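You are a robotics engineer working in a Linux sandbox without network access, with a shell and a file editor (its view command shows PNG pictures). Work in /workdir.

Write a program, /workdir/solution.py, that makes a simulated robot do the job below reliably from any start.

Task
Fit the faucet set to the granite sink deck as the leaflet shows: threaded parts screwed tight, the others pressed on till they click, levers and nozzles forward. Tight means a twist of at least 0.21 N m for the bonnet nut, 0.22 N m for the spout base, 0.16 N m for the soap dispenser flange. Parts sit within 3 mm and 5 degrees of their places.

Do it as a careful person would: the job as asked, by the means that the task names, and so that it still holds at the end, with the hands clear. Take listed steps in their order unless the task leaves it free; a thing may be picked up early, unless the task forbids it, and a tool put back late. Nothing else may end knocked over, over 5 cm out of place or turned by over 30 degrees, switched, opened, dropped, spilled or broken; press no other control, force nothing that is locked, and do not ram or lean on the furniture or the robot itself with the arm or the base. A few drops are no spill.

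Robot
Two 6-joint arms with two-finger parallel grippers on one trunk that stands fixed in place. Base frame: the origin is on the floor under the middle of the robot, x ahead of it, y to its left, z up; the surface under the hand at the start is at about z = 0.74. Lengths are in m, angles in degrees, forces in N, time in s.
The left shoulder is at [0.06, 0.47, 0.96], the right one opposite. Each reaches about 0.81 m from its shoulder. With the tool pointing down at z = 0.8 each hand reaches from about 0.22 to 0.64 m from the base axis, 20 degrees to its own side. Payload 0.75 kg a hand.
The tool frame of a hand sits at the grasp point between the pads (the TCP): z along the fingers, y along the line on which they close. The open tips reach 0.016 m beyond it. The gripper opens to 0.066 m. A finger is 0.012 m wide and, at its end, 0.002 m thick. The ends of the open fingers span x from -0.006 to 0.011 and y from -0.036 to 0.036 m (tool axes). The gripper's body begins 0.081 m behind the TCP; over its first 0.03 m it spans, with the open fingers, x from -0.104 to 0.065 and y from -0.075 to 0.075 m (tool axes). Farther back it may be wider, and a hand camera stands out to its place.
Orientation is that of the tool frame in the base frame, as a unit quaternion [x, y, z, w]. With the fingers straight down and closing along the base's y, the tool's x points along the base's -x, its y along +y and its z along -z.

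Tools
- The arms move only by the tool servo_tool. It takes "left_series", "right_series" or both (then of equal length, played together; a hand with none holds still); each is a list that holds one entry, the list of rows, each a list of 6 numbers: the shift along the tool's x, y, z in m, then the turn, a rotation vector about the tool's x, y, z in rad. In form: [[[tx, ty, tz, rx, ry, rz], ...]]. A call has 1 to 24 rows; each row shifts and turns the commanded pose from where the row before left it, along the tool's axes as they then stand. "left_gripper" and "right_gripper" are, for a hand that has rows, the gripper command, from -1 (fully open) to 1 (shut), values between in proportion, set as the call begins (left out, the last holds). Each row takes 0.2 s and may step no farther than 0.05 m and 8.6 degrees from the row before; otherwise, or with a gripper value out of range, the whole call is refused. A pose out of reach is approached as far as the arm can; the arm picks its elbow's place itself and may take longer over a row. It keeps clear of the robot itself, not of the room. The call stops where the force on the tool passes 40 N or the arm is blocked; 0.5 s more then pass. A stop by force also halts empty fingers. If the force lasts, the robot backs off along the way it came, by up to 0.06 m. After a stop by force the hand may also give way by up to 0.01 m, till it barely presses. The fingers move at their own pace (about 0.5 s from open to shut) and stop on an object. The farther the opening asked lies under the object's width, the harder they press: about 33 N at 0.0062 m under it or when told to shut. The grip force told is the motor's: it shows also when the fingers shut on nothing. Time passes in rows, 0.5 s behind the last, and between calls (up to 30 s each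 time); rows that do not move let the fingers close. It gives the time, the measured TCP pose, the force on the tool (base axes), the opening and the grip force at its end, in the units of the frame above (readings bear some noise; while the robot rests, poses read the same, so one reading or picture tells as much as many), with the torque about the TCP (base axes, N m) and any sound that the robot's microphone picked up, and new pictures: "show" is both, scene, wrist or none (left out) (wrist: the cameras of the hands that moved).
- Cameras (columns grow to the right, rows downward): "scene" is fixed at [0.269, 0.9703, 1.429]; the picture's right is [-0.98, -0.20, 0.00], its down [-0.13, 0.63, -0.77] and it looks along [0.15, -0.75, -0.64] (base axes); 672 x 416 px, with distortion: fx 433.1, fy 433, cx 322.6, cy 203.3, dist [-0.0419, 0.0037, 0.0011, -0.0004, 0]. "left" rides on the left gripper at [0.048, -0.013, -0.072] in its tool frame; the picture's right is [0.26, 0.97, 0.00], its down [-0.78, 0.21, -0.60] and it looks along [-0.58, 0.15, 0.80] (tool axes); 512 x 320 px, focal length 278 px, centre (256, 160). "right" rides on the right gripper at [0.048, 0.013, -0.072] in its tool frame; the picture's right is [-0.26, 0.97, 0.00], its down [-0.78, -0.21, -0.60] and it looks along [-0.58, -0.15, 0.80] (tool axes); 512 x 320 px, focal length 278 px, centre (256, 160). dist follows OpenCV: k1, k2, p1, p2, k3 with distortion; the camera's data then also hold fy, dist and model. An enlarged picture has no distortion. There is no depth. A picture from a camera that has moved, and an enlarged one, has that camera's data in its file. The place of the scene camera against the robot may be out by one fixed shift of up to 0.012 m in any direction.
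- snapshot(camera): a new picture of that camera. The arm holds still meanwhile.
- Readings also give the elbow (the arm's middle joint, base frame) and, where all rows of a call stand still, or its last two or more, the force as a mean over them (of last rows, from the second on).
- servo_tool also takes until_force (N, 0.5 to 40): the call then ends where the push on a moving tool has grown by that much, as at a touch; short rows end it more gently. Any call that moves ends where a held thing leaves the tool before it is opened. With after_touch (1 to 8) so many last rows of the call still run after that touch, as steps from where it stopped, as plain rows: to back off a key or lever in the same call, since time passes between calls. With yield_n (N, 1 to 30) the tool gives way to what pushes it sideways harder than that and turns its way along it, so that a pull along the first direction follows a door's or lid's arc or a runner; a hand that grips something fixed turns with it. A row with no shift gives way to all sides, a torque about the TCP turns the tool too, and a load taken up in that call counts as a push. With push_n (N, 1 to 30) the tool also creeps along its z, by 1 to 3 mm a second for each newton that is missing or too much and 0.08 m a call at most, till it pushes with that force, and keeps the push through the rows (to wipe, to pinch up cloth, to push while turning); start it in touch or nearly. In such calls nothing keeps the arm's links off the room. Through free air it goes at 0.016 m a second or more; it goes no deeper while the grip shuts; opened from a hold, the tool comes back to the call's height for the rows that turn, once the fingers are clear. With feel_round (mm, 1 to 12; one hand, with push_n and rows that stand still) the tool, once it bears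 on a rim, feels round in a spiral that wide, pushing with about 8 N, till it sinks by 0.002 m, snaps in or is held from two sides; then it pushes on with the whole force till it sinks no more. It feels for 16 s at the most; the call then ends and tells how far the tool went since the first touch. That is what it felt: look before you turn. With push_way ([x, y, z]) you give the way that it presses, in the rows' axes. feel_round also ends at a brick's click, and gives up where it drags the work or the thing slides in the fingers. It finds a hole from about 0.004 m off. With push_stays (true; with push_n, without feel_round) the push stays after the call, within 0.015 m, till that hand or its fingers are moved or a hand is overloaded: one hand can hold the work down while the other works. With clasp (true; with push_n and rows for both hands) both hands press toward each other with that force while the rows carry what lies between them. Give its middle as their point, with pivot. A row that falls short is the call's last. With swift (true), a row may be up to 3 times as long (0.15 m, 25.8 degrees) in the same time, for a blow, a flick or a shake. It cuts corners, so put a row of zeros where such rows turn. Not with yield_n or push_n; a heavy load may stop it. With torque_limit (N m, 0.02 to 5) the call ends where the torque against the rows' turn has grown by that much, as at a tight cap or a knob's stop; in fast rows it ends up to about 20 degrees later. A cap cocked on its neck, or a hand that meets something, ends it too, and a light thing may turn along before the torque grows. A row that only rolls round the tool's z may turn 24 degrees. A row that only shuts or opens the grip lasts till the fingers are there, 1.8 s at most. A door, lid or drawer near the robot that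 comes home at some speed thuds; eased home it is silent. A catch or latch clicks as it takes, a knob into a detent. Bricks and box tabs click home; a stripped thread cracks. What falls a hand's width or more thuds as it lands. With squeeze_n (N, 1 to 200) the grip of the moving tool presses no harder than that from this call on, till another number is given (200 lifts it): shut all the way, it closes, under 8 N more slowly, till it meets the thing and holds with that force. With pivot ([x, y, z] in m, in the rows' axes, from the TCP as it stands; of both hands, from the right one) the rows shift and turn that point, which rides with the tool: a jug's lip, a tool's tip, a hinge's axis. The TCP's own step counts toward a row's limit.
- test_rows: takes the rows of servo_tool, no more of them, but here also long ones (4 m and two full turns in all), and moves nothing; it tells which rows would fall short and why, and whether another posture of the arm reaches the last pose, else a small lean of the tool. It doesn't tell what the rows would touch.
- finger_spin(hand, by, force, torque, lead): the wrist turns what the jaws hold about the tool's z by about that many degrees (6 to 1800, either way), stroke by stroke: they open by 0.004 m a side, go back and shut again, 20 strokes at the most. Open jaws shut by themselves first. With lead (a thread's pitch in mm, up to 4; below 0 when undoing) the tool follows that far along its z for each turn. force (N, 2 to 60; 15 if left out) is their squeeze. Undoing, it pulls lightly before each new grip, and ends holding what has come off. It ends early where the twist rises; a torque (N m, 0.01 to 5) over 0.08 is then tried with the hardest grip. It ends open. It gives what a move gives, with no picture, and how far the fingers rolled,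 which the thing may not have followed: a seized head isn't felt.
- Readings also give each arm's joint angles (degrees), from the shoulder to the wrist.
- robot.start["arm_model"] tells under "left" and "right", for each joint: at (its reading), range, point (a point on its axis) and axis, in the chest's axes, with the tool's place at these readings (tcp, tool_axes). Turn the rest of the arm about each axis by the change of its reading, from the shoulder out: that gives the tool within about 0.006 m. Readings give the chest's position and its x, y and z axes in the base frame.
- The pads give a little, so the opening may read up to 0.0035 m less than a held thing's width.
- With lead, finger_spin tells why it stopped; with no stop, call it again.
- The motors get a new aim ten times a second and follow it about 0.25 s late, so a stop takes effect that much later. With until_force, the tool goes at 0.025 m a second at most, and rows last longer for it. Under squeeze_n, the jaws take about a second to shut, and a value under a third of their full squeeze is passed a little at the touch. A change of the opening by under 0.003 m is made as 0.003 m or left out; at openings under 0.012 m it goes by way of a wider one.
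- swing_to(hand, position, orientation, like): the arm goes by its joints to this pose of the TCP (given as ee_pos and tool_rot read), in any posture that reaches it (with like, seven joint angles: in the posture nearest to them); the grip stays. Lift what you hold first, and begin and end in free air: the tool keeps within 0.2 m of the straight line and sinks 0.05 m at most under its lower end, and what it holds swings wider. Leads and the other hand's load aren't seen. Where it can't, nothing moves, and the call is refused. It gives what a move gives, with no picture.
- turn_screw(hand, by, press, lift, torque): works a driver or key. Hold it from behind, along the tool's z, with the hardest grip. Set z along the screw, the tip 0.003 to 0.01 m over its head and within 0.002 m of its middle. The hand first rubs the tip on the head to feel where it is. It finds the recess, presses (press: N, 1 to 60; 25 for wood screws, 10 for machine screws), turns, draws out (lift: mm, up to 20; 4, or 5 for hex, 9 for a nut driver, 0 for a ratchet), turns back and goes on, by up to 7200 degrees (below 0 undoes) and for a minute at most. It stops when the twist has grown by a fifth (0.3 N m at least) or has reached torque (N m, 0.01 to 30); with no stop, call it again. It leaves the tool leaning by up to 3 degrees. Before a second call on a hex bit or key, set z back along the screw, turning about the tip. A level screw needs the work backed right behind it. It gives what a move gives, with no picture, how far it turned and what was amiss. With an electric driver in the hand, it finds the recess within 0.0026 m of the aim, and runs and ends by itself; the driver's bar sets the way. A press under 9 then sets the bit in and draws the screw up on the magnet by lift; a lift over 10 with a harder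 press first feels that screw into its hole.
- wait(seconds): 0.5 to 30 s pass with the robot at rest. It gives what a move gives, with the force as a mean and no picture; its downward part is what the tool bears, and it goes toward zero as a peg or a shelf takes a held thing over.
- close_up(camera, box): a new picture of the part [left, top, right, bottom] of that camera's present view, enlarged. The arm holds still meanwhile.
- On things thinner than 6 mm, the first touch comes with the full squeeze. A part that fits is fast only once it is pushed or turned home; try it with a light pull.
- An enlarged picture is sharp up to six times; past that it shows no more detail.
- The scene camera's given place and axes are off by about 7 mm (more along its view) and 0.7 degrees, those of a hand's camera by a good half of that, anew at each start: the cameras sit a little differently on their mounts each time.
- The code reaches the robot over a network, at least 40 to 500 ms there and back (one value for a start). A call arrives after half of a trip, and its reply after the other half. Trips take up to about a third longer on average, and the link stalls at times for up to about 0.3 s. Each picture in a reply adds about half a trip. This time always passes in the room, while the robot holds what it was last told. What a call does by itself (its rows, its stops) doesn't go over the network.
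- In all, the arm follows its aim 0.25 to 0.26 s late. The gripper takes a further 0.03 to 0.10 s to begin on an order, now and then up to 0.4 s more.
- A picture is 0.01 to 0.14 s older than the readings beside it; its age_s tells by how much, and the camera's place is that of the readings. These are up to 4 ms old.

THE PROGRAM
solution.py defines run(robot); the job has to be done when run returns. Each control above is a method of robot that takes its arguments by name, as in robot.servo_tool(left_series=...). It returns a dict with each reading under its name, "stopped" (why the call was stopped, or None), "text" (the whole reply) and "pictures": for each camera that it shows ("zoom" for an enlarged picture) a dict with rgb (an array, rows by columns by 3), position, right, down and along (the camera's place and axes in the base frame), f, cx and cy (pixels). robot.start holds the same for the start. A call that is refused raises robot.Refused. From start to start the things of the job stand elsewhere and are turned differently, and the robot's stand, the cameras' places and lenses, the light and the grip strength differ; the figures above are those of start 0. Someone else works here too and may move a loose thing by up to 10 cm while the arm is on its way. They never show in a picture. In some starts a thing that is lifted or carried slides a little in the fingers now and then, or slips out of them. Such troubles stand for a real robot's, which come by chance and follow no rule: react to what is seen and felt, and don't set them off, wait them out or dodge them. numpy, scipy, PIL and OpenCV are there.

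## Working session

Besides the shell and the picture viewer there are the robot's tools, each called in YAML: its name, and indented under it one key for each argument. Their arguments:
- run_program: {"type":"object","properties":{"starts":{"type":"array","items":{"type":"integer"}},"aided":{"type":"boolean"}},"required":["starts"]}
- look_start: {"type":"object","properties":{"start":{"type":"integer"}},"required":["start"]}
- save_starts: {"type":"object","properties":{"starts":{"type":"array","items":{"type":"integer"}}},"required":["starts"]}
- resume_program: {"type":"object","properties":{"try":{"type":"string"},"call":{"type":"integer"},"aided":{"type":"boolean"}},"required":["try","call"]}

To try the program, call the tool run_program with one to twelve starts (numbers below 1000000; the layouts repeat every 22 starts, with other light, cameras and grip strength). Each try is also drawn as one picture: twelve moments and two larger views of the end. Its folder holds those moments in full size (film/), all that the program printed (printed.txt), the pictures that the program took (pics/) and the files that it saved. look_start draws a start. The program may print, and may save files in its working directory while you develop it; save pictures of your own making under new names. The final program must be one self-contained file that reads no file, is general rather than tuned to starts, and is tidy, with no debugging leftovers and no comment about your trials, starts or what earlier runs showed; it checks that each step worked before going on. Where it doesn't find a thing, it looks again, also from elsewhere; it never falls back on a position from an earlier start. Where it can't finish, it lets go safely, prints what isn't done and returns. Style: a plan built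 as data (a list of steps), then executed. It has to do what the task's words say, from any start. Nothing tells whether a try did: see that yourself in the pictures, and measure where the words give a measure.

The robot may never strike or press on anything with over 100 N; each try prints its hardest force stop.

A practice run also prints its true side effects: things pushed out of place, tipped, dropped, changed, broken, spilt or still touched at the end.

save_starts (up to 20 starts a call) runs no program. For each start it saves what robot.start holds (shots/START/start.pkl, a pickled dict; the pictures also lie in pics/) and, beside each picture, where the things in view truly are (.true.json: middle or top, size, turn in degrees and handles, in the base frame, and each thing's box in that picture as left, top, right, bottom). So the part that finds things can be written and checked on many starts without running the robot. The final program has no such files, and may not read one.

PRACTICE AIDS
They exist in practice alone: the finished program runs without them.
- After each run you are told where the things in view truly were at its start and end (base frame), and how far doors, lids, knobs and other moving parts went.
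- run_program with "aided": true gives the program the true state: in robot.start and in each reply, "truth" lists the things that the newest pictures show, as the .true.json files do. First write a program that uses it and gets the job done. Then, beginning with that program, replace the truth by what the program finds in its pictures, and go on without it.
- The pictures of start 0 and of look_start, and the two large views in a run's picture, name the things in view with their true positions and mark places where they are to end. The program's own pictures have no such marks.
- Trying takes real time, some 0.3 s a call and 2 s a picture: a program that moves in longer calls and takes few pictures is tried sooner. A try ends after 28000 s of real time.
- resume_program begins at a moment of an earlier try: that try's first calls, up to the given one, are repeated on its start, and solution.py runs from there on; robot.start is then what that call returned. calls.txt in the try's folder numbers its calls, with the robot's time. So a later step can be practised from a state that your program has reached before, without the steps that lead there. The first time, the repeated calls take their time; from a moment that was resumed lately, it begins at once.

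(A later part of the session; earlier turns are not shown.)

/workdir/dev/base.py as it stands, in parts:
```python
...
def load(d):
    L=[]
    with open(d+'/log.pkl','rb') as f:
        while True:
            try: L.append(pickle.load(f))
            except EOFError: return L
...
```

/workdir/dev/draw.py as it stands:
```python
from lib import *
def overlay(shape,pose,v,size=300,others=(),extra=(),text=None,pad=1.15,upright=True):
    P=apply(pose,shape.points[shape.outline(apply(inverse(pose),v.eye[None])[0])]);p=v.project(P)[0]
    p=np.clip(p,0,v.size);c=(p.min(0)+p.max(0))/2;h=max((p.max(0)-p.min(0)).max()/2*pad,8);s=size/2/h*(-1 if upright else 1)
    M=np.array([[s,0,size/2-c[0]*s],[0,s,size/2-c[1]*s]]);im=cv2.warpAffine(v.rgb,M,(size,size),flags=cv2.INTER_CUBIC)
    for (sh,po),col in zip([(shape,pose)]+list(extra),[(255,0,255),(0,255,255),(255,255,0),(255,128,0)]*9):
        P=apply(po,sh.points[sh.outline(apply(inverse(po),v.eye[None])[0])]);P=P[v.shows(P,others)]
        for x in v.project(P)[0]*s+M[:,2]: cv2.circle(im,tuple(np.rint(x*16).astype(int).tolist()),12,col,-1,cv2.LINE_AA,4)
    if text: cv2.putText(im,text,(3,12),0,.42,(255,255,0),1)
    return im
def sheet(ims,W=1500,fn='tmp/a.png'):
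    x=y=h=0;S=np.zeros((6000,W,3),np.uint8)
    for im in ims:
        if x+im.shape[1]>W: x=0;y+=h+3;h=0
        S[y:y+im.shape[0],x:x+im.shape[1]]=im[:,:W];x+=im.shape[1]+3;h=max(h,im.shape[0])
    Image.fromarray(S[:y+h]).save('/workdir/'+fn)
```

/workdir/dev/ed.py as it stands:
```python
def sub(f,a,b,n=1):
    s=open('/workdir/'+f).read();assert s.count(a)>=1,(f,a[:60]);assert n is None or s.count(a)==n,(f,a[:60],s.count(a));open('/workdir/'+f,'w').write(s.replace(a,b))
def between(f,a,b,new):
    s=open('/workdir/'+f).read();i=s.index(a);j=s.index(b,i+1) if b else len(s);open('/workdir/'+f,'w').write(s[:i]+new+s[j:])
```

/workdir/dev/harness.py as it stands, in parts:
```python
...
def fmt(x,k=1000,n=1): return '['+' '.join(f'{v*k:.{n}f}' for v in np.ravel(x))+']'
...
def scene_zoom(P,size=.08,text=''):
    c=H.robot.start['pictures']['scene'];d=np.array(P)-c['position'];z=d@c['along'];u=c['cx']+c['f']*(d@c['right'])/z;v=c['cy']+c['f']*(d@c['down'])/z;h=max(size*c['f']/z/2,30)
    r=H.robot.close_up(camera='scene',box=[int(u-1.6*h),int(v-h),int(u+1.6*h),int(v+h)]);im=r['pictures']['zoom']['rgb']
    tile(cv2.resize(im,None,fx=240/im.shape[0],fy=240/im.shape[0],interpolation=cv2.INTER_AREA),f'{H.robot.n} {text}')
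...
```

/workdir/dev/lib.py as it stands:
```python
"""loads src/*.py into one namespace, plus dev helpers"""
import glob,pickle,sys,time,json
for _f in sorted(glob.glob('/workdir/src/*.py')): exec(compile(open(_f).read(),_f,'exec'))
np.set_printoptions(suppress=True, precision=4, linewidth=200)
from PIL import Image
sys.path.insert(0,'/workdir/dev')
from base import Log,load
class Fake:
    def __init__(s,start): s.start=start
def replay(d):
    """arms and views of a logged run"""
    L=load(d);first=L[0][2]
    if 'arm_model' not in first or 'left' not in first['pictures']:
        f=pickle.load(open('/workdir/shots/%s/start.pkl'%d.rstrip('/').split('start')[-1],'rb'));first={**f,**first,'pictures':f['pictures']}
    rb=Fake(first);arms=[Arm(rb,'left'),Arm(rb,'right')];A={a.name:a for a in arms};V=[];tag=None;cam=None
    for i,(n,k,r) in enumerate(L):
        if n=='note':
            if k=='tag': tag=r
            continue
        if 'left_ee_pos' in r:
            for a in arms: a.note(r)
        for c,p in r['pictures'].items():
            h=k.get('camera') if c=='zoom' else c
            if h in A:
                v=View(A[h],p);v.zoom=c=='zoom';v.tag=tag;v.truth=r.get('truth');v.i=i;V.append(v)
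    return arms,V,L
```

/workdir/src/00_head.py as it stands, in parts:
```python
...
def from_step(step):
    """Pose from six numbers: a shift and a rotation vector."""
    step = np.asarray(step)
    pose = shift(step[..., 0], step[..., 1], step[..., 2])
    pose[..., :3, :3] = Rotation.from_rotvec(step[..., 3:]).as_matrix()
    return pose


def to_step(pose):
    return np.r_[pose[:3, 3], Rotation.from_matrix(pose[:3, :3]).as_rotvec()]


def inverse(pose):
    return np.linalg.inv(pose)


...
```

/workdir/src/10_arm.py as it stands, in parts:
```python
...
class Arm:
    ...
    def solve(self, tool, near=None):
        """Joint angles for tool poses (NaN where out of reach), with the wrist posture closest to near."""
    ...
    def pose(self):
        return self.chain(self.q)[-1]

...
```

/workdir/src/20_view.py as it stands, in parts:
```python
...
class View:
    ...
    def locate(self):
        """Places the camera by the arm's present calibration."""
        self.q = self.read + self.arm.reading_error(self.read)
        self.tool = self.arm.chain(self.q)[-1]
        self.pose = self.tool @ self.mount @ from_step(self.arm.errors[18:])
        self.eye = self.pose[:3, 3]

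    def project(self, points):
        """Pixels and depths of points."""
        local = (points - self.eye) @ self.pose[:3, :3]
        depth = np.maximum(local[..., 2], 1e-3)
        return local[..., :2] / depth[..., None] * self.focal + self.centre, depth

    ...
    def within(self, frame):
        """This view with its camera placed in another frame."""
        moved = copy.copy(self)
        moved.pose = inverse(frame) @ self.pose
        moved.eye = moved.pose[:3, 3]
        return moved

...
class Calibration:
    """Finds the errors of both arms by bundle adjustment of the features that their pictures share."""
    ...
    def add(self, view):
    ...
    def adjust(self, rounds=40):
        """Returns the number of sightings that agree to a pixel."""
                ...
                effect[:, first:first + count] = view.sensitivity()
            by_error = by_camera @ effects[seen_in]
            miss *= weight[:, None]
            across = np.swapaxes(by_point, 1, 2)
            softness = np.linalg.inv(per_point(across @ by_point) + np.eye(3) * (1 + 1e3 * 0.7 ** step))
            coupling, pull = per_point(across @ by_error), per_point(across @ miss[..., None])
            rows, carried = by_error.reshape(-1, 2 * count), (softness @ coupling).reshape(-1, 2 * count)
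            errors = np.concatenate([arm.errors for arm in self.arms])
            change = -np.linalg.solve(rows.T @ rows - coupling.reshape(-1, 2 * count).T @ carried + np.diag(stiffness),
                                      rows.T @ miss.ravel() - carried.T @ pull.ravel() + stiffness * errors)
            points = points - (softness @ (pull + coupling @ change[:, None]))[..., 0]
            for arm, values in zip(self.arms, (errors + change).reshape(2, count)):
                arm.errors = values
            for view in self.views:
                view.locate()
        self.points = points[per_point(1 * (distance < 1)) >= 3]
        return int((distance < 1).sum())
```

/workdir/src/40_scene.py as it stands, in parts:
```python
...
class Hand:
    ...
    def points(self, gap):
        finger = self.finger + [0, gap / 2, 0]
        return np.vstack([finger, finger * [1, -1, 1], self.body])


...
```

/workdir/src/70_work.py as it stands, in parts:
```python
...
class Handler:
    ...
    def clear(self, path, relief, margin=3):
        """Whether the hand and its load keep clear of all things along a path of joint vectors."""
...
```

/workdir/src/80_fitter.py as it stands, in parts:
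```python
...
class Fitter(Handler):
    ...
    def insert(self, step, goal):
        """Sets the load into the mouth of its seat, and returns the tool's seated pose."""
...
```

run_program:
  starts: [0,2,5,6,9,11,13,17]
  aided: true

```text
start 0: the program ran to its end; ended at 165 s after 54 calls; force stops 0; side effects: none; picture: runs/031_start0/film.png
truly, at the start (base frame, m): granite sink deck middle [0.615, 0.182, 0.791], turned 91.0 degrees; red faucet cartridge middle [0.498, -0.139, 0.796], turned -86.0 degrees; handle escutcheon middle [0.33, 0.446, 0.758], turned -55.0 degrees; blue faucet cartridge middle [0.502, -0.195, 0.796], turned -86.0 degrees; handle escutcheon middle [0.309, -0.009, 0.758], turned 180.0 degrees; spout gasket middle [0.383, -0.174, 0.787], turned -86.0 degrees; soap pump middle [0.468, -0.317, 0.748], turned 33.0 degrees; side sprayer middle [0.343, 0.552, 0.754], turned 39.0 degrees; bonnet nut middle [0.482, 0.012, 0.748], turned 140.0 degrees; hot lever handle middle [0.409, 0.396, 0.756], turned 167.0 degrees; red index button middle [0.442, -0.143, 0.779], turned -86.0 degrees; bonnet nut middle [0.378, 0.0, 0.748], turned -85.0 degrees; cold lever handle middle [0.455, 0.124, 0.756], turned 143.0 degrees; blue index button middle [0.446, -0.199, 0.779], turned -86.0 degrees; spout base middle [0.368, 0.254, 0.76], turned 39.0 degrees; gooseneck spout middle [0.585, 0.524, 0.848], turned -88.0 degrees
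truly, at the end (base frame, m): granite sink deck middle [0.615, 0.182, 0.791], turned 91.0 degrees; red faucet cartridge middle [0.498, -0.139, 0.796], turned -86.0 degrees; handle escutcheon middle [0.33, 0.446, 0.758], turned -55.0 degrees; blue faucet cartridge middle [0.502, -0.195, 0.796], turned -86.0 degrees; handle escutcheon middle [0.309, -0.009, 0.758], turned 180.0 degrees; spout gasket middle [0.383, -0.174, 0.787], turned -86.0 degrees; soap pump middle [0.468, -0.317, 0.748], turned 33.0 degrees; side sprayer middle [0.343, 0.552, 0.754], turned 39.0 degrees; bonnet nut middle [0.482, 0.012, 0.748], turned 140.0 degrees; hot lever handle middle [0.409, 0.396, 0.756], turned 167.0 degrees; red index button middle [0.442, -0.143, 0.779], turned -86.0 degrees; bonnet nut middle [0.378, 0.0, 0.748], turned -85.0 degrees; cold lever handle middle [0.455, 0.124, 0.756], turned 143.0 degrees; blue index button middle [0.446, -0.199, 0.779], turned -86.0 degrees; spout base middle [0.368, 0.254, 0.76], turned 39.0 degrees; gooseneck spout middle [0.585, 0.524, 0.848], turned -88.0 degrees

start 2: the program ran to its end; ended at 188 s after 58 calls; force stops 0; side effects: none; picture: runs/031_start2/film.png
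truly, at the start (base frame, m): granite sink deck middle [0.553, 0.005, 0.791], turned -90.0 degrees; red faucet cartridge middle [0.579, -0.278, 0.796], turned -90.0 degrees; handle escutcheon middle [0.337, 0.239, 0.758], turned -99.0 degrees; blue faucet cartridge middle [0.579, -0.334, 0.796], turned -90.0 degrees; handle escutcheon middle [0.435, -0.134, 0.758], turned 49.0 degrees; spout gasket middle [0.462, -0.306, 0.787], turned -90.0 degrees; soap pump middle [0.702, -0.457, 0.748], turned -132.0 degrees; side sprayer middle [0.324, 0.335, 0.754], turned 92.0 degrees; bonnet nut middle [0.381, 0.08, 0.748], turned -111.0 degrees; hot lever handle middle [0.519, 0.503, 0.756], turned -163.0 degrees; red index button middle [0.523, -0.278, 0.779], turned -90.0 degrees; bonnet nut middle [0.34, -0.136, 0.748], turned 109.0 degrees; cold lever handle middle [0.37, -0.415, 0.756], turned 0.0 degrees; blue index button middle [0.523, -0.334, 0.779], turned -90.0 degrees; spout base middle [0.44, 0.186, 0.76], turned -17.0 degrees; gooseneck spout middle [0.557, 0.34, 0.848], turned -91.0 degrees
truly, at the end (base frame, m): granite sink deck middle [0.553, 0.005, 0.791], turned -90.0 degrees; red faucet cartridge middle [0.579, -0.278, 0.796], turned -90.0 degrees; handle escutcheon middle [0.337, 0.239, 0.758], turned -99.0 degrees; blue faucet cartridge middle [0.579, -0.334, 0.796], turned -90.0 degrees; handle escutcheon middle [0.435, -0.134, 0.758], turned 49.0 degrees; spout gasket middle [0.462, -0.306, 0.787], turned -90.0 degrees; soap pump middle [0.702, -0.457, 0.748], turned -132.0 degrees; side sprayer middle [0.324, 0.335, 0.754], turned 92.0 degrees; bonnet nut middle [0.381, 0.08, 0.748], turned -111.0 degrees; hot lever handle middle [0.519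, 0.503, 0.756], turned -163.0 degrees; red index button middle [0.523, -0.278, 0.779], turned -90.0 degrees; bonnet nut middle [0.34, -0.136, 0.748], turned 109.0 degrees; cold lever handle middle [0.37, -0.415, 0.756], turned 0.0 degrees; blue index button middle [0.523, -0.334, 0.779], turned -90.0 degrees; spout base middle [0.44, 0.186, 0.76], turned -17.0 degrees; gooseneck spout middle [0.557, 0.34, 0.848], turned -91.0 degrees

start 5: the program ran to its end; ended at 181 s after 55 calls; force stops 0; side effects: none; picture: runs/031_start5/film.png
truly, at the start (base frame, m): granite sink deck middle [0.505, 0.015, 0.791], turned -90.0 degrees; red faucet cartridge middle [0.465, -0.344, 0.796], turned -89.0 degrees; handle escutcheon middle [0.403, 0.269, 0.758], turned -95.0 degrees; blue faucet cartridge middle [0.466, -0.4, 0.796], turned -89.0 degrees; handle escutcheon middle [0.317, -0.155, 0.758], turned -50.0 degrees; spout gasket middle [0.349, -0.375, 0.787], turned -89.0 degrees; soap pump middle [0.301, -0.265, 0.748], turned -162.0 degrees; side sprayer middle [0.453, 0.48, 0.754], turned -23.0 degrees; bonnet nut middle [0.299, 0.4, 0.748], turned 59.0 degrees; hot lever handle middle [0.38, 0.18, 0.756], turned -171.0 degrees; red index button middle [0.409, -0.345, 0.779], turned -89.0 degrees; bonnet nut middle [0.279, -0.079, 0.748], turned 92.0 degrees; cold lever handle middle [0.402, -0.096, 0.756], turned 180.0 degrees; blue index button middle [0.41, -0.401, 0.779], turned -89.0 degrees; spout base middle [0.301, 0.222, 0.76], turned 43.0 degrees; gooseneck spout middle [0.494, 0.36, 0.848], turned -90.0 degrees
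truly, at the end (base frame, m): granite sink deck middle [0.505, 0.015, 0.791], turned -90.0 degrees; red faucet cartridge middle [0.465, -0.344, 0.796], turned -89.0 degrees; handle escutcheon middle [0.403, 0.269, 0.758], turned -95.0 degrees; blue faucet cartridge middle [0.466, -0.4, 0.796], turned -89.0 degrees; handle escutcheon middle [0.317, -0.155, 0.758], turned -50.0 degrees; spout gasket middle [0.349, -0.375, 0.787], turned -89.0 degrees; soap pump middle [0.301, -0.265, 0.748], turned -162.0 degrees; bonnet nut middle [0.299, 0.4, 0.748], turned 59.0 degrees; hot lever handle middle [0.38, 0.18, 0.756], turned -171.0 degrees; red index button middle [0.409, -0.345, 0.779], turned -89.0 degrees; bonnet nut middle [0.279, -0.079, 0.748], turned 92.0 degrees; cold lever handle middle [0.402, -0.096, 0.756], turned 180.0 degrees; blue index button middle [0.41, -0.401, 0.779], turned -89.0 degrees; spout base middle [0.301, 0.222, 0.76], turned 43.0 degrees; gooseneck spout middle [0.494, 0.36, 0.848], turned -90.0 degrees; soap dispenser flange middle [0.376, -0.277, 0.752], turned -95.0 degrees

start 6: the program ran to its end; ended at 186 s after 55 calls; force stops 0; side effects: none; picture: runs/031_start6/film.png
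truly, at the start (base frame, m): granite sink deck middle [0.505, 0.015, 0.791], turned -90.0 degrees; red faucet cartridge middle [0.487, -0.302, 0.796], turned -90.0 degrees; handle escutcheon middle [0.298, 0.246, 0.758], turned 157.0 degrees; blue faucet cartridge middle [0.487, -0.358, 0.796], turned -90.0 degrees; handle escutcheon middle [0.281, -0.289, 0.758], turned 104.0 degrees; spout gasket middle [0.37, -0.33, 0.787], turned -90.0 degrees; soap pump middle [0.63, -0.137, 0.748], turned -91.0 degrees; side sprayer middle [0.475, 0.466, 0.754], turned -33.0 degrees; bonnet nut middle [0.291, 0.33, 0.748], turned 81.0 degrees; hot lever handle middle [0.38, 0.164, 0.756], turned -73.0 degrees; red index button middle [0.431, -0.302, 0.779], turned -90.0 degrees; bonnet nut middle [0.608, -0.016, 0.748], turned 61.0 degrees; cold lever handle middle [0.382, -0.173, 0.756], turned -55.0 degrees; blue index button middle [0.431, -0.358, 0.779], turned -90.0 degrees; spout base middle [0.283, 0.119, 0.76], turned -103.0 degrees; gooseneck spout middle [0.518, 0.336, 0.848], turned -93.0 degrees
truly, at the end (base frame, m): granite sink deck middle [0.505, 0.015, 0.791], turned -90.0 degrees; red faucet cartridge middle [0.487, -0.302, 0.796], turned -90.0 degrees; handle escutcheon middle [0.298, 0.246, 0.758], turned 157.0 degrees; blue faucet cartridge middle [0.487, -0.358, 0.796], turned -90.0 degrees; handle escutcheon middle [0.281, -0.289, 0.758], turned 104.0 degrees; spout gasket middle [0.37, -0.33, 0.787], turned -90.0 degrees; soap pump middle [0.63, -0.137, 0.748], turned -91.0 degrees; side sprayer middle [0.475, 0.466, 0.754], turned -33.0 degrees; bonnet nut middle [0.291, 0.33, 0.748], turned 81.0 degrees; hot lever handle middle [0.38, 0.164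, 0.756], turned -73.0 degrees; red index button middle [0.431, -0.302, 0.779], turned -90.0 degrees; bonnet nut middle [0.608, -0.016, 0.748], turned 61.0 degrees; cold lever handle middle [0.382, -0.173, 0.756], turned -55.0 degrees; blue index button middle [0.431, -0.358, 0.779], turned -90.0 degrees; gooseneck spout middle [0.518, 0.336, 0.848], turned -93.0 degrees; soap dispenser flange middle [0.288, -0.202, 0.752], turned -28.0 degrees

start 9: the program ran to its end; ended at 174 s after 57 calls; force stops 0; side effects: none; picture: runs/031_start9/film.png
truly, at the start (base frame, m): granite sink deck middle [0.605, 0.065, 0.791], turned -90.0 degrees; red faucet cartridge middle [0.567, -0.302, 0.796], turned -88.0 degrees; handle escutcheon middle [0.336, 0.316, 0.758], turned 128.0 degrees; blue faucet cartridge middle [0.569, -0.358, 0.796], turned -88.0 degrees; handle escutcheon middle [0.338, -0.155, 0.758], turned -29.0 degrees; spout gasket middle [0.451, -0.335, 0.787], turned -88.0 degrees; soap pump middle [0.688, -0.33, 0.748], turned 139.0 degrees; side sprayer middle [0.438, 0.283, 0.755], turned 22.0 degrees; bonnet nut middle [0.426, 0.247, 0.748], turned 169.0 degrees; hot lever handle middle [0.536, 0.334, 0.756], turned -90.0 degrees; red index button middle [0.511, -0.304, 0.779], turned -88.0 degrees; bonnet nut middle [0.475, -0.065, 0.748], turned -138.0 degrees; cold lever handle middle [0.297, -0.022, 0.756], turned -179.0 degrees; blue index button middle [0.513, -0.36, 0.779], turned -88.0 degrees; spout base middle [0.49, 0.141, 0.76], turned 45.0 degrees; gooseneck spout middle [0.63, 0.436, 0.848], turned -95.0 degrees
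truly, at the end (base frame, m): granite sink deck middle [0.605, 0.065, 0.791], turned -90.0 degrees; handle escutcheon middle [0.336, 0.316, 0.758], turned 128.0 degrees; blue faucet cartridge middle [0.569, -0.358, 0.796], turned -88.0 degrees; handle escutcheon middle [0.338, -0.155, 0.758], turned -29.0 degrees; spout gasket middle [0.451, -0.335, 0.787], turned -88.0 degrees; soap pump middle [0.688, -0.33, 0.748], turned 139.0 degrees; side sprayer middle [0.438, 0.283, 0.755], turned 22.0 degrees; bonnet nut middle [0.426, 0.247, 0.748], turned 169.0 degrees; hot lever handle middle [0.536, 0.334, 0.756], turned -90.0 degrees; red index button middle [0.511, -0.304, 0.779], turned -88.0 degrees; blue index button middle [0.513, -0.36, 0.779], turned -88.0 degrees; spout base middle [0.49, 0.141, 0.76], turned 45.0 degrees; gooseneck spout middle [0.63, 0.436, 0.848], turned -95.0 degrees; soap dispenser flange middle [0.361, -0.29, 0.752], turned -142.0 degrees; sprayer holder middle [0.451, -0.227, 0.76], turned -26.0 degrees; air gap cap middle [0.465, -0.142, 0.749], turned -151.0 degrees

start 11: the program ran to its end; ended at 159 s after 55 calls; force stops 0; side effects: none; picture: runs/031_start11/film.png
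truly, at the start (base frame, m): granite sink deck middle [0.497, 0.211, 0.791], turned -92.0 degrees; red faucet cartridge middle [0.511, -0.129, 0.796], turned -71.0 degrees; handle escutcheon middle [0.312, 0.5, 0.758], turned -121.0 degrees; blue faucet cartridge middle [0.529, -0.181, 0.796], turned -71.0 degrees; handle escutcheon middle [0.283, 0.041, 0.758], turned -101.0 degrees; spout gasket middle [0.41, -0.194, 0.787], turned -71.0 degrees; soap pump middle [0.289, -0.177, 0.748], turned -18.0 degrees; side sprayer middle [0.355, 0.686, 0.754], turned -144.0 degrees; bonnet nut middle [0.599, 0.373, 0.748], turned -170.0 degrees; hot lever handle middle [0.386, 0.47, 0.756], turned -13.0 degrees; red index button middle [0.458, -0.147, 0.779], turned -71.0 degrees; bonnet nut middle [0.276, 0.122, 0.748], turned 174.0 degrees; cold lever handle middle [0.381, 0.098, 0.756], turned 171.0 degrees; blue index button middle [0.477, -0.2, 0.779], turned -71.0 degrees; spout base middle [0.309, 0.294, 0.76], turned 179.0 degrees; gooseneck spout middle [0.623, 0.569, 0.848], turned -125.0 degrees
truly, at the end (base frame, m): granite sink deck middle [0.497, 0.211, 0.791], turned -92.0 degrees; red faucet cartridge middle [0.511, -0.129, 0.796], turned -71.0 degrees; handle escutcheon middle [0.312, 0.5, 0.758], turned -121.0 degrees; blue faucet cartridge middle [0.529, -0.181, 0.796], turned -71.0 degrees; handle escutcheon middle [0.283, 0.041, 0.758], turned -101.0 degrees; spout gasket middle [0.41, -0.194, 0.787], turned -71.0 degrees; soap pump middle [0.289, -0.177, 0.748], turned -18.0 degrees; side sprayer middle [0.355, 0.686, 0.754], turned -144.0 degrees; bonnet nut middle [0.599, 0.373, 0.748], turned -170.0 degrees; hot lever handle middle [0.386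, 0.47, 0.756], turned -13.0 degrees; red index button middle [0.458, -0.147, 0.779], turned -71.0 degrees; bonnet nut middle [0.276, 0.122, 0.748], turned 174.0 degrees; cold lever handle middle [0.381, 0.098, 0.756], turned 171.0 degrees; blue index button middle [0.477, -0.2, 0.779], turned -71.0 degrees; spout base middle [0.309, 0.294, 0.76], turned 179.0 degrees; gooseneck spout middle [0.623, 0.569, 0.848], turned -125.0 degrees

start 13: the program ran to its end; ended at 174 s after 57 calls; force stops 0; side effects: none; picture: runs/031_start13/film.png
truly, at the start (base frame, m): granite sink deck middle [0.61, 0.09, 0.791], turned -88.0 degrees; red faucet cartridge middle [0.605, -0.231, 0.796], turned -99.0 degrees; handle escutcheon middle [0.46, 0.068, 0.758], turned 2.0 degrees; blue faucet cartridge middle [0.596, -0.286, 0.796], turned -99.0 degrees; handle escutcheon middle [0.397, -0.084, 0.758], turned 81.0 degrees; spout gasket middle [0.485, -0.24, 0.787], turned -99.0 degrees; soap pump middle [0.693, -0.314, 0.749], turned -22.0 degrees; side sprayer middle [0.527, 0.589, 0.754], turned 29.0 degrees; bonnet nut middle [0.467, 0.004, 0.748], turned -53.0 degrees; hot lever handle middle [0.374, 0.483, 0.756], turned -169.0 degrees; red index button middle [0.549, -0.222, 0.779], turned -99.0 degrees; bonnet nut middle [0.404, -0.017, 0.748], turned -80.0 degrees; cold lever handle middle [0.491, 0.297, 0.756], turned -177.0 degrees; blue index button middle [0.541, -0.277, 0.779], turned -99.0 degrees; spout base middle [0.414, 0.233, 0.76], turned -44.0 degrees; gooseneck spout middle [0.606, 0.453, 0.848], turned -89.0 degrees
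truly, at the end (base frame, m): granite sink deck middle [0.61, 0.09, 0.791], turned -88.0 degrees; red faucet cartridge middle [0.605, -0.231, 0.796], turned -99.0 degrees; handle escutcheon middle [0.46, 0.068, 0.758], turned 2.0 degrees; blue faucet cartridge middle [0.596, -0.286, 0.796], turned -99.0 degrees; handle escutcheon middle [0.397, -0.084, 0.758], turned 81.0 degrees; spout gasket middle [0.485, -0.24, 0.787], turned -99.0 degrees; soap pump middle [0.693, -0.314, 0.749], turned -22.0 degrees; side sprayer middle [0.527, 0.589, 0.754], turned 29.0 degrees; bonnet nut middle [0.467, 0.004, 0.748], turned -53.0 degrees; hot lever handle middle [0.374, 0.483, 0.756], turned -169.0 degrees; red index button middle [0.549, -0.222, 0.779], turned -99.0 degrees; bonnet nut middle [0.404, -0.017, 0.748], turned -80.0 degrees; cold lever handle middle [0.491, 0.297, 0.756], turned -177.0 degrees; blue index button middle [0.541, -0.277, 0.779], turned -99.0 degrees; spout base middle [0.414, 0.233, 0.76], turned -44.0 degrees; gooseneck spout middle [0.606, 0.453, 0.848], turned -89.0 degrees

start 17: the program ran to its end; ended at 173 s after 56 calls; force stops 0; side effects: none; picture: runs/031_start17/film.png
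truly, at the start (base frame, m): granite sink deck middle [0.505, 0.065, 0.791], turned -90.0 degrees; red faucet cartridge middle [0.546, -0.229, 0.796], turned -84.0 degrees; handle escutcheon middle [0.603, 0.512, 0.758], turned 162.0 degrees; blue faucet cartridge middle [0.552, -0.285, 0.796], turned -84.0 degrees; handle escutcheon middle [0.332, -0.314, 0.758], turned 72.0 degrees; spout gasket middle [0.433, -0.269, 0.787], turned -84.0 degrees; soap pump middle [0.405, -0.405, 0.748], turned 97.0 degrees; side sprayer middle [0.253, 0.41, 0.747], turned -72.0 degrees; bonnet nut middle [0.275, 0.255, 0.748], turned -74.0 degrees; hot lever handle middle [0.355, 0.271, 0.756], turned 32.0 degrees; red index button middle [0.491, -0.235, 0.779], turned -84.0 degrees; bonnet nut middle [0.407, 0.156, 0.748], turned 169.0 degrees; cold lever handle middle [0.34, -0.012, 0.756], turned -34.0 degrees; blue index button middle [0.496, -0.291, 0.779], turned -84.0 degrees; spout base middle [0.277, 0.172, 0.76], turned -68.0 degrees; gooseneck spout middle [0.495, 0.405, 0.848], turned -91.0 degrees
truly, at the end (base frame, m): granite sink deck middle [0.505, 0.065, 0.791], turned -90.0 degrees; red faucet cartridge middle [0.546, -0.229, 0.796], turned -84.0 degrees; handle escutcheon middle [0.603, 0.512, 0.758], turned 162.0 degrees; blue faucet cartridge middle [0.552, -0.285, 0.796], turned -84.0 degrees; handle escutcheon middle [0.332, -0.314, 0.758], turned 72.0 degrees; spout gasket middle [0.433, -0.269, 0.787], turned -84.0 degrees; soap pump middle [0.405, -0.405, 0.748], turned 97.0 degrees; side sprayer middle [0.253, 0.41, 0.747], turned -72.0 degrees; bonnet nut middle [0.275, 0.255, 0.748], turned -74.0 degrees; hot lever handle middle [0.355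, 0.271, 0.756], turned 32.0 degrees; bonnet nut middle [0.407, 0.156, 0.748], turned 169.0 degrees; cold lever handle middle [0.34, -0.012, 0.756], turned -34.0 degrees; blue index button middle [0.496, -0.291, 0.779], turned -84.0 degrees; spout base middle [0.277, 0.172, 0.76], turned -68.0 degrees; gooseneck spout middle [0.495, 0.405, 0.848], turned -91.0 degrees; soap dispenser flange middle [0.325, -0.199, 0.752], turned 152.0 degrees
```

```bash
cd /workdir && cat > tmp/sv0.py <<'EOF'
import sys;sys.path.insert(0,'dev')
from harness import *
for d in sys.argv[1:]:
    arms,V,L=replay('runs/'+d);V=V[2:];t=time.time();cal=Calibration(arms)
    for v in V: cal.add(v)
    t1=time.time();n=cal.adjust();things={}
    for x in L:
        for th in x[2].get('truth',[]): things[th['name'],round(th['centre'][0],2),round(th['centre'][1],2)]=th
    P=cal.points;h,e=np.histogram(P[:,2],np.arange(.72,.83,.001))
    print(d,len(V),len(cal.views),n,len(P),f'{t1-t:.0f}s {time.time()-t1:.0f}s',len(things),[(int(x*1000),int(n)) for x,n in zip(e,h) if n>12])
    for a in arms: print('  ',fmt(a.errors[:6],1/DEG,2),fmt(a.errors[6:18],1/DEG,2),fmt(a.errors[18:21]),fmt(a.errors[21:],1/DEG,2))
    pickle.dump(([a.errors for a in arms],P,list(things.values())),open(f'runs/{d}/cal.pkl','wb'))
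EOF
export OMP_NUM_THREADS=1 OPENBLAS_NUM_THREADS=1; python tmp/sv0.py 031_start{0,2,5,6} > tmp/o1.txt & python tmp/sv0.py 031_start{9,11,13,17} > tmp/o2.txt; wait; cat tmp/o1.txt tmp/o2.txt; grep -h FAILED runs/031*/out.txt
```

```text
031_start0 47 47 1986 529 5s 2s 16 [(808, 13), (809, 32), (810, 44), (811, 22)]
   [0.20 -0.15 0.20 0.55 1.74 -1.82] [0.00 -0.01 -0.03 0.06 -0.11 0.00 0.00 -0.00 0.00 -0.01 0.00 0.03] [1.5 1.0 -1.1] [-0.15 -0.42 -0.37]
   [-0.39 -0.37 -0.10 2.27 0.39 1.27] [0.00 0.01 -0.00 -0.07 -0.03 0.00 0.00 -0.00 -0.00 -0.02 0.02 0.00] [0.7 0.3 8.7] [-0.00 0.19 0.15]
031_start2 48 48 3212 778 5s 2s 16 [(808, 55), (809, 313), (810, 29)]
   [1.18 -0.10 -0.22 -1.64 0.82 -0.04] [0.00 0.00 -0.03 -0.05 0.02 -0.00 0.00 -0.00 -0.00 -0.00 -0.01 -0.02] [2.5 -1.9 -3.4] [-0.02 -0.12 -0.14]
   [2.06 -0.35 0.05 -3.69 -3.18 2.68] [0.00 0.03 0.05 0.02 0.01 -0.00 0.00 -0.00 0.00 0.02 -0.01 -0.02] [-2.8 -0.8 0.8] [0.30 0.11 0.22]
031_start5 47 47 3652 872 5s 2s 17 [(785, 15), (809, 16), (810, 76), (811, 194), (812, 117)]
   [-2.14 -0.14 -0.21 3.19 -1.71 -0.41] [0.00 0.02 -0.02 0.07 0.10 0.00 0.00 -0.00 -0.00 -0.00 -0.02 0.02] [-1.2 2.2 -4.3] [0.17 0.02 0.05]
   [-2.55 -0.54 -0.09 4.10 3.91 -0.14] [0.00 0.03 -0.09 0.11 -0.12 0.00 0.00 -0.00 -0.00 -0.00 0.03 0.02] [-0.4 -3.0 -7.0] [0.35 -0.07 -0.07]
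031_start6 47 47 4024 893 4s 2s 16 [(806, 191), (807, 318)]
   [0.06 0.19 -0.50 0.39 0.24 -2.11] [0.00 -0.01 0.05 0.08 0.03 -0.00 0.00 0.00 -0.00 0.01 -0.01 0.00] [0.8 -1.3 4.3] [0.01 -0.18 -0.20]
   [0.41 0.10 0.09 -0.76 -1.14 -1.32] [0.00 -0.01 0.01 -0.07 -0.09 -0.00 0.00 0.00 0.00 0.01 0.02 -0.05] [4.0 2.7 1.8] [-0.27 0.10 -0.06]
031_start9 48 48 2673 680 5s 2s 18 [(808, 33), (809, 156), (810, 100), (811, 35)]
   [-1.16 0.08 -0.34 3.19 -0.49 0.00] [0.00 -0.00 0.02 0.03 0.05 -0.00 0.00 0.00 -0.00 -0.02 -0.01 -0.05] [3.3 1.3 -0.1] [0.16 -0.17 -0.23]
   [-0.51 -0.04 -0.58 1.29 0.93 -1.67] [0.00 -0.00 0.02 0.00 -0.02 -0.00 0.00 -0.00 -0.00 0.02 0.03 -0.01] [-2.0 0.4 4.1] [-0.33 0.21 0.18]
031_start11 47 47 3378 764 7s 2s 16 [(784, 14), (805, 26), (806, 176), (807, 151)]
   [-1.50 0.07 -0.38 3.10 -0.92 -4.10] [0.00 -0.00 0.05 0.22 0.07 0.00 0.00 0.00 -0.00 -0.01 0.01 0.01] [-2.6 0.2 4.6] [0.03 0.45 -0.53]
   [-0.08 0.34 -0.11 -0.83 0.63 -1.40] [0.00 -0.02 0.04 -0.11 -0.11 -0.00 0.00 0.00 -0.00 0.02 -0.00 -0.03] [4.6 4.7 2.9] [-0.18 0.45 0.16]
031_start13 48 48 2903 730 6s 2s 16 [(777, 13), (804, 32), (805, 142), (806, 114), (807, 49)]
   [0.09 0.71 -0.57 -0.11 -2.04 -4.90] [0.00 -0.01 -0.01 -0.13 -0.10 0.00 0.00 0.00 -0.00 -0.00 -0.02 0.04] [4.0 0.8 1.8] [-0.01 0.20 -0.09]
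   [-0.03 0.11 -0.27 0.05 -2.35 4.01] [0.00 0.00 0.04 0.20 0.05 -0.00 0.00 -0.02 -0.00 -0.03 -0.02 -0.02] [-0.5 -0.4 4.1] [0.26 0.12 0.20]
031_start17 48 48 3184 730 7s 2s 17 [(809, 17), (810, 155), (811, 239), (812, 17)]
   [0.21 -0.39 -0.40 0.17 0.57 -3.10] [0.00 0.00 0.04 0.20 -0.00 0.00 0.00 -0.00 -0.00 -0.00 0.02 0.03] [0.1 -0.9 -6.2] [-0.22 -0.21 -0.23]
   [1.18 -0.21 -0.09 -2.44 -1.25 -3.21] [0.00 0.00 -0.01 -0.16 0.03 -0.00 0.00 -0.00 -0.00 0.02 -0.02 -0.04] [-0.4 -0.5 3.0] [-0.05 -0.01 -0.06]
```

```bash
cd /workdir && cat > tmp/sv1.py <<'EOF'
import sys;sys.path.insert(0,'dev')
from harness import *
arms,V,L=replay('runs/'+sys.argv[1]);V=V[2:]
sheet([cv2.resize(v.rgb*(0.6+0.4*v.clear[...,None]),None,fx=.72,fy=.72,interpolation=cv2.INTER_AREA).astype(np.uint8) for v in V[:48:2]])
print([k for k in L[5][2]],{k:v for k,v in L[5][2]['pictures']['right'].items() if k!='rgb'})
EOF
python tmp/sv1.py 031_start0
```

```text
['stopped', 'text', 'time_s', 'left_ee_pos', 'left_tool_rot', 'left_wrist_force', 'left_mean force', 'left_torque', 'left_finger_gap', 'left_grip_force', 'left_joint angles', 'left_elbow', 'right_ee_pos', 'right_tool_rot', 'right_wrist_force', 'right_mean force', 'right_torque', 'right_finger_gap', 'right_grip_force', 'right_joint angles', 'right_elbow', "right joints allow a turn about the tool's z of", 'chest position', 'chest axes', 'truth', 'pictures'] {'position': array([ 0.3112, -0.6356,  1.0607]), 'right': array([-0.109 ,  0.9805,  0.164 ]), 'down': array([ 0.6686, -0.0498,  0.742 ]), 'along': array([ 0.7356,  0.1906, -0.6501]), 'f': 277.7, 'cx': 256.0, 'cy': 160.0, 'age_s': 0.023}
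```

View /workdir/tmp/a.png

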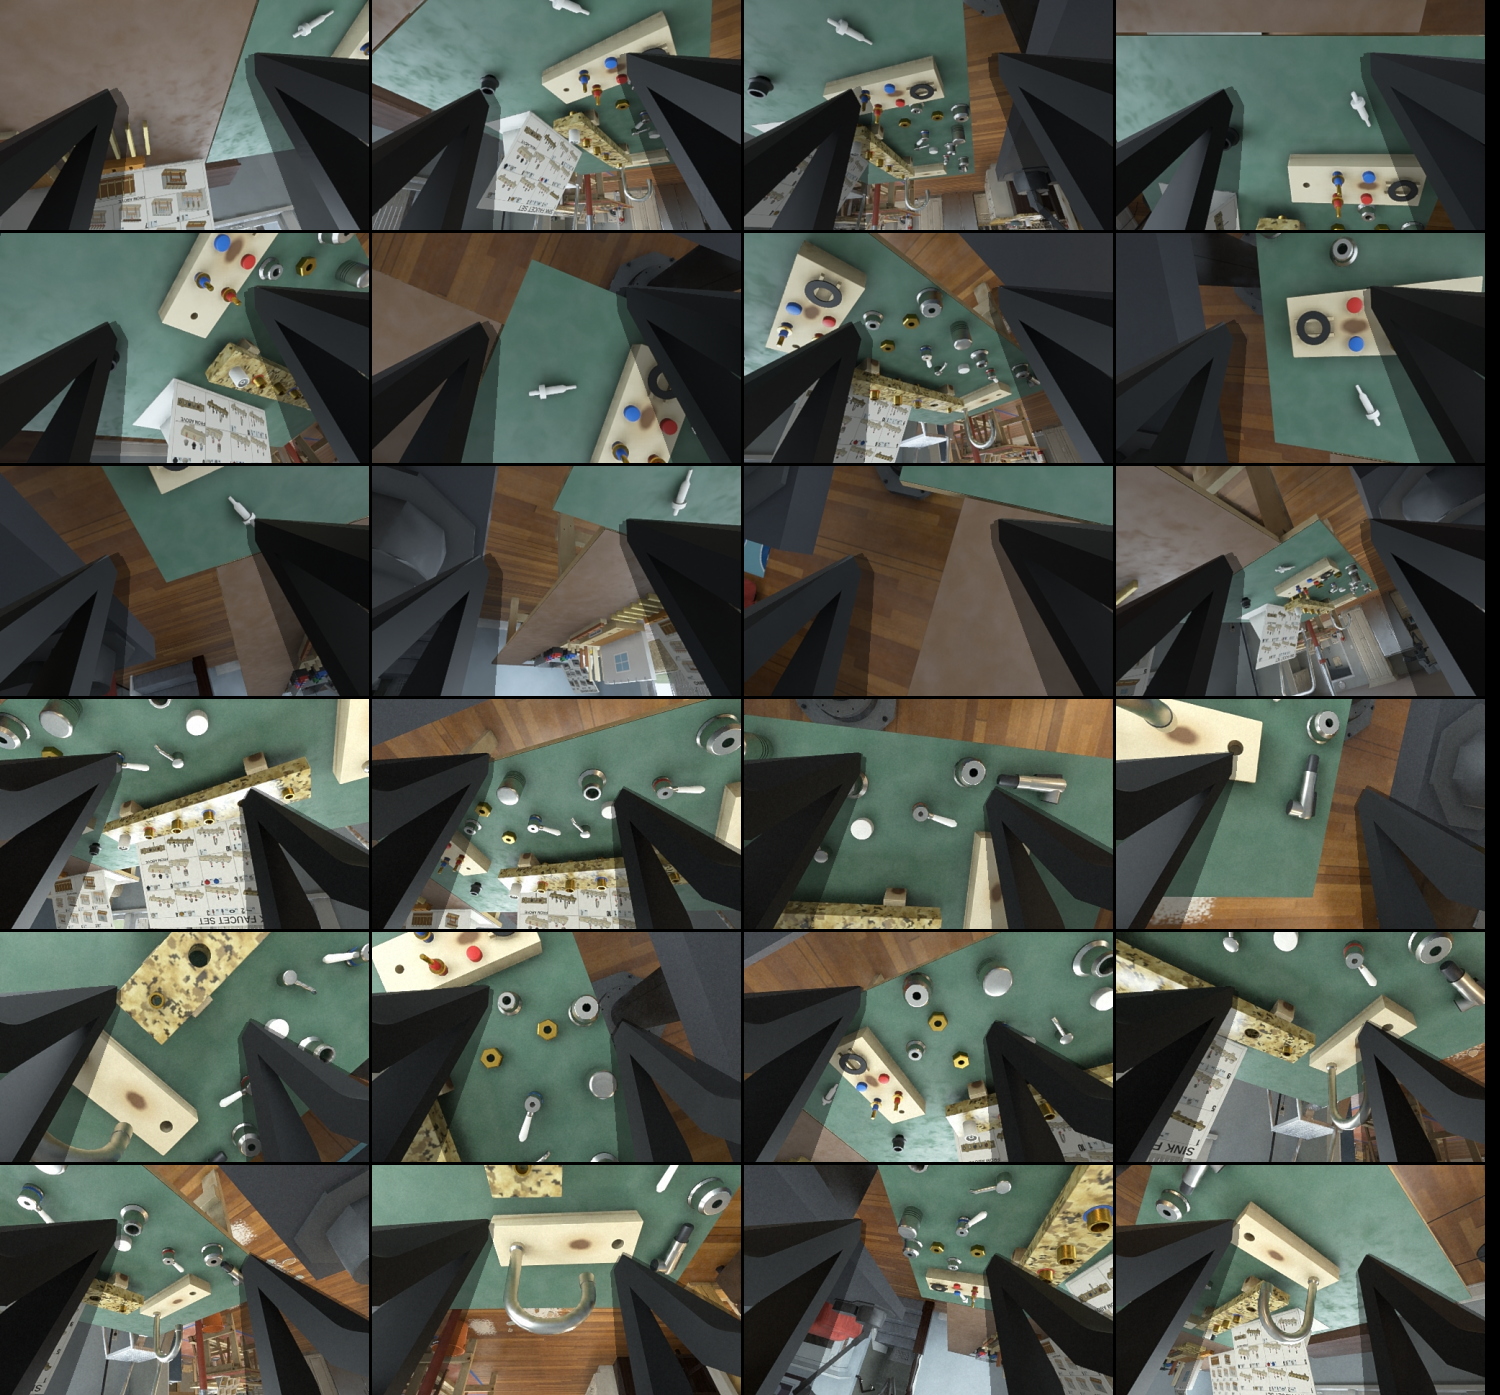

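```bash
cd /workdir && python - <<'EOF'
import sys;sys.path.insert(0,'dev')
from ed import *
sub('src/20_view.py','''            change = -np.linalg.solve(rows.T @ rows - coupling.reshape(-1, 2 * count).T @ carried + np.diag(stiffness),
                                      rows.T @ miss.ravel()''','''            self.information = rows.T @ rows - coupling.reshape(-1, 2 * count).T @ carried + np.diag(stiffness)
            change = -np.linalg.solve(self.information, rows.T @ miss.ravel()''')
sub('src/20_view.py','''        self.points = points[per''','''        self.distance = distance
        self.points = points[per''')
EOF
cat > tmp/sv2.py <<'EOF'
import sys;sys.path.insert(0,'dev')
from harness import *
def cal_(d,sel):
    arms,V,L=replay('runs/'+d);cal=Calibration(arms)
    for v in sel([v for v in V[2:] if not v.zoom and v.tag in(None,'cal')]): cal.add(v)
    n=cal.adjust();C=np.linalg.inv(cal.information);s=np.sqrt(np.diag(C)).reshape(2,-1)
    print(d,len(cal.views),n,'med px',np.median(cal.distance).round(2))
    for a,x in zip(arms,s): print('   ',fmt(a.errors[:6],1/DEG,2),fmt(a.errors[18:21]),'+-',fmt(x[:6],1/DEG,2),fmt(x[18:21],n=2),fmt(x[21:],1/DEG,2))
for d in sys.argv[1:]:
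    cal_(d,lambda V:V);cal_(d,lambda V:V[::2]);cal_(d,lambda V:V[1::2])
EOF
export OMP_NUM_THREADS=1 OPENBLAS_NUM_THREADS=1; python tmp/sv2.py 031_start{0,2,5} > tmp/o1.txt & python tmp/sv2.py 010_start1 > tmp/o2.txt; wait; cat tmp/o1.txt tmp/o2.txt
```

```text
031_start0 47 1986 med px 0.21
    [0.20 -0.15 0.20 0.55 1.74 -1.82] [1.5 1.0 -1.1] +- [0.06 0.17 0.28 0.02 0.08 0.49] [0.52 0.51 0.58] [0.06 0.30 0.39]
    [-0.39 -0.37 -0.10 2.27 0.39 1.27] [0.7 0.3 8.7] +- [0.05 0.25 0.42 0.03 0.13 0.50] [0.59 0.79 0.79] [0.08 0.30 0.40]
031_start0 24 96 med px 0.2
    [0.00 0.49 -0.22 0.59 1.68 -1.86] [1.0 -0.1 0.2] +- [2.97 1.11 0.86 0.19 0.57 0.57] [1.50 2.01 1.46] [0.27 0.35 0.43]
    [-0.00 -0.12 -1.10 2.20 1.38 1.73] [-0.4 0.4 1.0] +- [2.86 1.72 1.85 0.98 1.95 0.87] [2.94 2.72 2.80] [0.42 0.47 0.48]
031_start0 23 367 med px 0.17
    [0.05 -0.12 0.11 0.55 1.67 -1.80] [1.2 1.1 -0.9] +- [0.23 0.49 0.51 0.04 0.25 0.50] [0.90 1.16 1.15] [0.16 0.30 0.40]
    [-0.67 -0.26 -0.21 2.48 0.62 1.06] [0.8 -0.5 3.0] +- [0.21 0.83 0.78 0.12 0.40 0.61] [1.94 1.82 2.51] [0.26 0.34 0.42]
031_start2 48 3212 med px 0.18
    [1.18 -0.10 -0.22 -1.64 0.82 -0.04] [2.5 -1.9 -3.4] +- [0.03 0.13 0.25 0.02 0.06 0.49] [0.49 0.22 0.35] [0.03 0.29 0.39]
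    [2.06 -0.35 0.05 -3.69 -3.18 2.68] [-2.8 -0.8 0.8] +- [0.02 0.14 0.27 0.02 0.05 0.49] [0.48 0.33 0.42] [0.04 0.29 0.40]
031_start2 24 1246 med px 0.11
    [1.26 -0.22 -0.25 -1.67 0.82 -0.04] [2.6 -1.8 -3.7] +- [0.11 0.28 0.39 0.06 0.14 0.49] [0.63 0.50 0.92] [0.09 0.30 0.40]
    [2.06 0.02 0.06 -3.71 -3.17 2.61] [-2.7 -0.7 -0.5] +- [0.06 0.34 0.46 0.03 0.13 0.50] [0.72 0.92 1.25] [0.12 0.30 0.40]
031_start2 24 336 med px 0.16
    [1.25 0.32 -0.72 -1.68 0.77 0.11] [1.5 -1.6 -2.9] +- [0.13 0.73 0.78 0.13 0.38 0.52] [1.18 1.18 1.41] [0.20 0.31 0.41]
    [1.83 0.31 -0.41 -3.67 -2.82 2.71] [-2.0 -0.5 0.1] +- [0.17 0.74 0.70 0.16 0.40 0.52] [1.21 1.25 1.90] [0.21 0.32 0.41]
031_start5 47 3652 med px 0.23
    [-2.14 -0.14 -0.21 3.19 -1.71 -0.41] [-1.2 2.2 -4.3] +- [0.03 0.14 0.27 0.02 0.07 0.49] [0.47 0.21 0.35] [0.03 0.29 0.39]
    [-2.55 -0.54 -0.09 4.10 3.91 -0.14] [-0.4 -3.0 -7.0] +- [0.03 0.16 0.32 0.01 0.04 0.49] [0.52 0.39 0.46] [0.04 0.29 0.39]
031_start5 24 959 med px 0.19
    [-2.07 -0.07 -0.40 3.22 -1.78 -0.40] [-1.4 1.8 -4.0] +- [0.09 0.24 0.38 0.05 0.12 0.50] [0.61 0.70 0.80] [0.10 0.30 0.40]
    [-2.62 -0.40 -0.44 4.12 3.96 -0.39] [-1.1 -4.3 -5.3] +- [0.08 0.46 0.50 0.05 0.16 0.50] [0.80 0.98 1.77] [0.11 0.30 0.40]
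031_start5 23 557 med px 0.14
    [-2.03 0.29 -0.47 3.16 -1.73 -0.39] [-1.0 1.2 -2.5] +- [0.23 0.74 0.73 0.15 0.39 0.56] [2.05 2.05 2.05] [0.19 0.35 0.43]
    [-2.67 -0.16 -0.40 4.12 3.72 -0.14] [0.2 -3.9 -5.7] +- [0.31 0.62 0.48 0.05 0.13 0.52] [0.77 1.11 1.13] [0.18 0.30 0.40]
010_start1 103 15260 med px 0.31
    [-0.55 0.85 0.24 3.24 2.15 1.39] [-0.2 1.3 -0.2] +- [0.01 0.11 0.07 0.01 0.02 0.49] [0.43 0.17 0.19] [0.02 0.29 0.39]
    [0.66 0.34 0.00 -0.27 -0.36 1.86] [-0.6 -0.9 0.6] +- [0.01 0.11 0.08 0.01 0.02 0.49] [0.44 0.19 0.19] [0.02 0.29 0.39]
010_start1 52 6613 med px 0.26
    [-0.55 0.79 0.25 3.21 2.14 1.36] [-0.2 1.4 -0.3] +- [0.02 0.14 0.12 0.01 0.04 0.49] [0.45 0.29 0.32] [0.03 0.29 0.39]
    [0.67 0.32 0.04 -0.26 -0.37 1.84] [-0.6 -0.7 0.6] +- [0.02 0.13 0.13 0.01 0.04 0.49] [0.46 0.31 0.30] [0.03 0.29 0.39]
010_start1 51 6496 med px 0.26
    [-0.55 0.94 0.18 3.23 2.11 1.48] [-0.4 0.8 0.8] +- [0.03 0.13 0.10 0.01 0.03 0.49] [0.45 0.29 0.32] [0.03 0.29 0.39]
    [0.62 0.42 0.04 -0.26 -0.37 1.87] [-0.7 -1.1 1.0] +- [0.02 0.15 0.15 0.01 0.04 0.49] [0.47 0.32 0.37] [0.03 0.29 0.40]
```

```bash
cd /workdir && cat > tmp/sv3.py <<'EOF'
import sys;sys.path.insert(0,'dev')
from harness import *
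ims=[];D=[]
for d in ['031_start%d'%k for k in(0,2,5,6,9,11,13,17)]:
    arms,V,L=replay('runs/'+d);E=pickle.load(open(f'runs/{d}/cal.pkl','rb'))[0]
    for a,e in zip(arms,E):
        a.errors=e;W=[v for v in V[2:] if v.arm is a]
        for v in W: v.locate()
        m=np.mean([v.rgb.astype(np.float32) for v in W],0);v=W[0].within(W[0].tool)
        mount=np.mean([to_step(inverse(v.pose)@u.within(u.tool).pose) for u in W],0)
        D.append((d,a.name,m,v.pose@from_step(mount),v.focal,v.centre,np.mean([u.gap for u in W])))
        if d[9:] in('0','5','13'):
            im=cv2.resize(np.clip(m*2,0,255).astype(np.uint8),None,fx=1.45,fy=1.45)
            for s in(1,-1):
                for p in FINGER:
                    for x in v.project((p+[0,v.gap/2,0])*[1,s,1])[0]: cv2.circle(im,tuple(np.rint((x+.5)*1.45-.5).astype(int).tolist()),2,(255,0,0),-1)
            ims.append(im)
sheet(ims);pickle.dump(D,open('tmp/fing.pkl','wb'));print([(x[4],round(x[6],5)) for x in D])
EOF
python tmp/sv3.py
```

```text
[(277.7, np.float64(0.0661)), (277.7, np.float64(0.0661)), (277.7, np.float64(0.066)), (277.7, np.float64(0.066)), (277.7, np.float64(0.066)), (277.7, np.float64(0.066)), (277.7, np.float64(0.066)), (277.7, np.float64(0.066)), (277.7, np.float64(0.0661)), (277.7, np.float64(0.0661)), (277.7, np.float64(0.0659)), (277.7, np.float64(0.0659)), (277.7, np.float64(0.0661)), (277.7, np.float64(0.0661)), (277.7, np.float64(0.0659)), (277.7, np.float64(0.0659))]
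```

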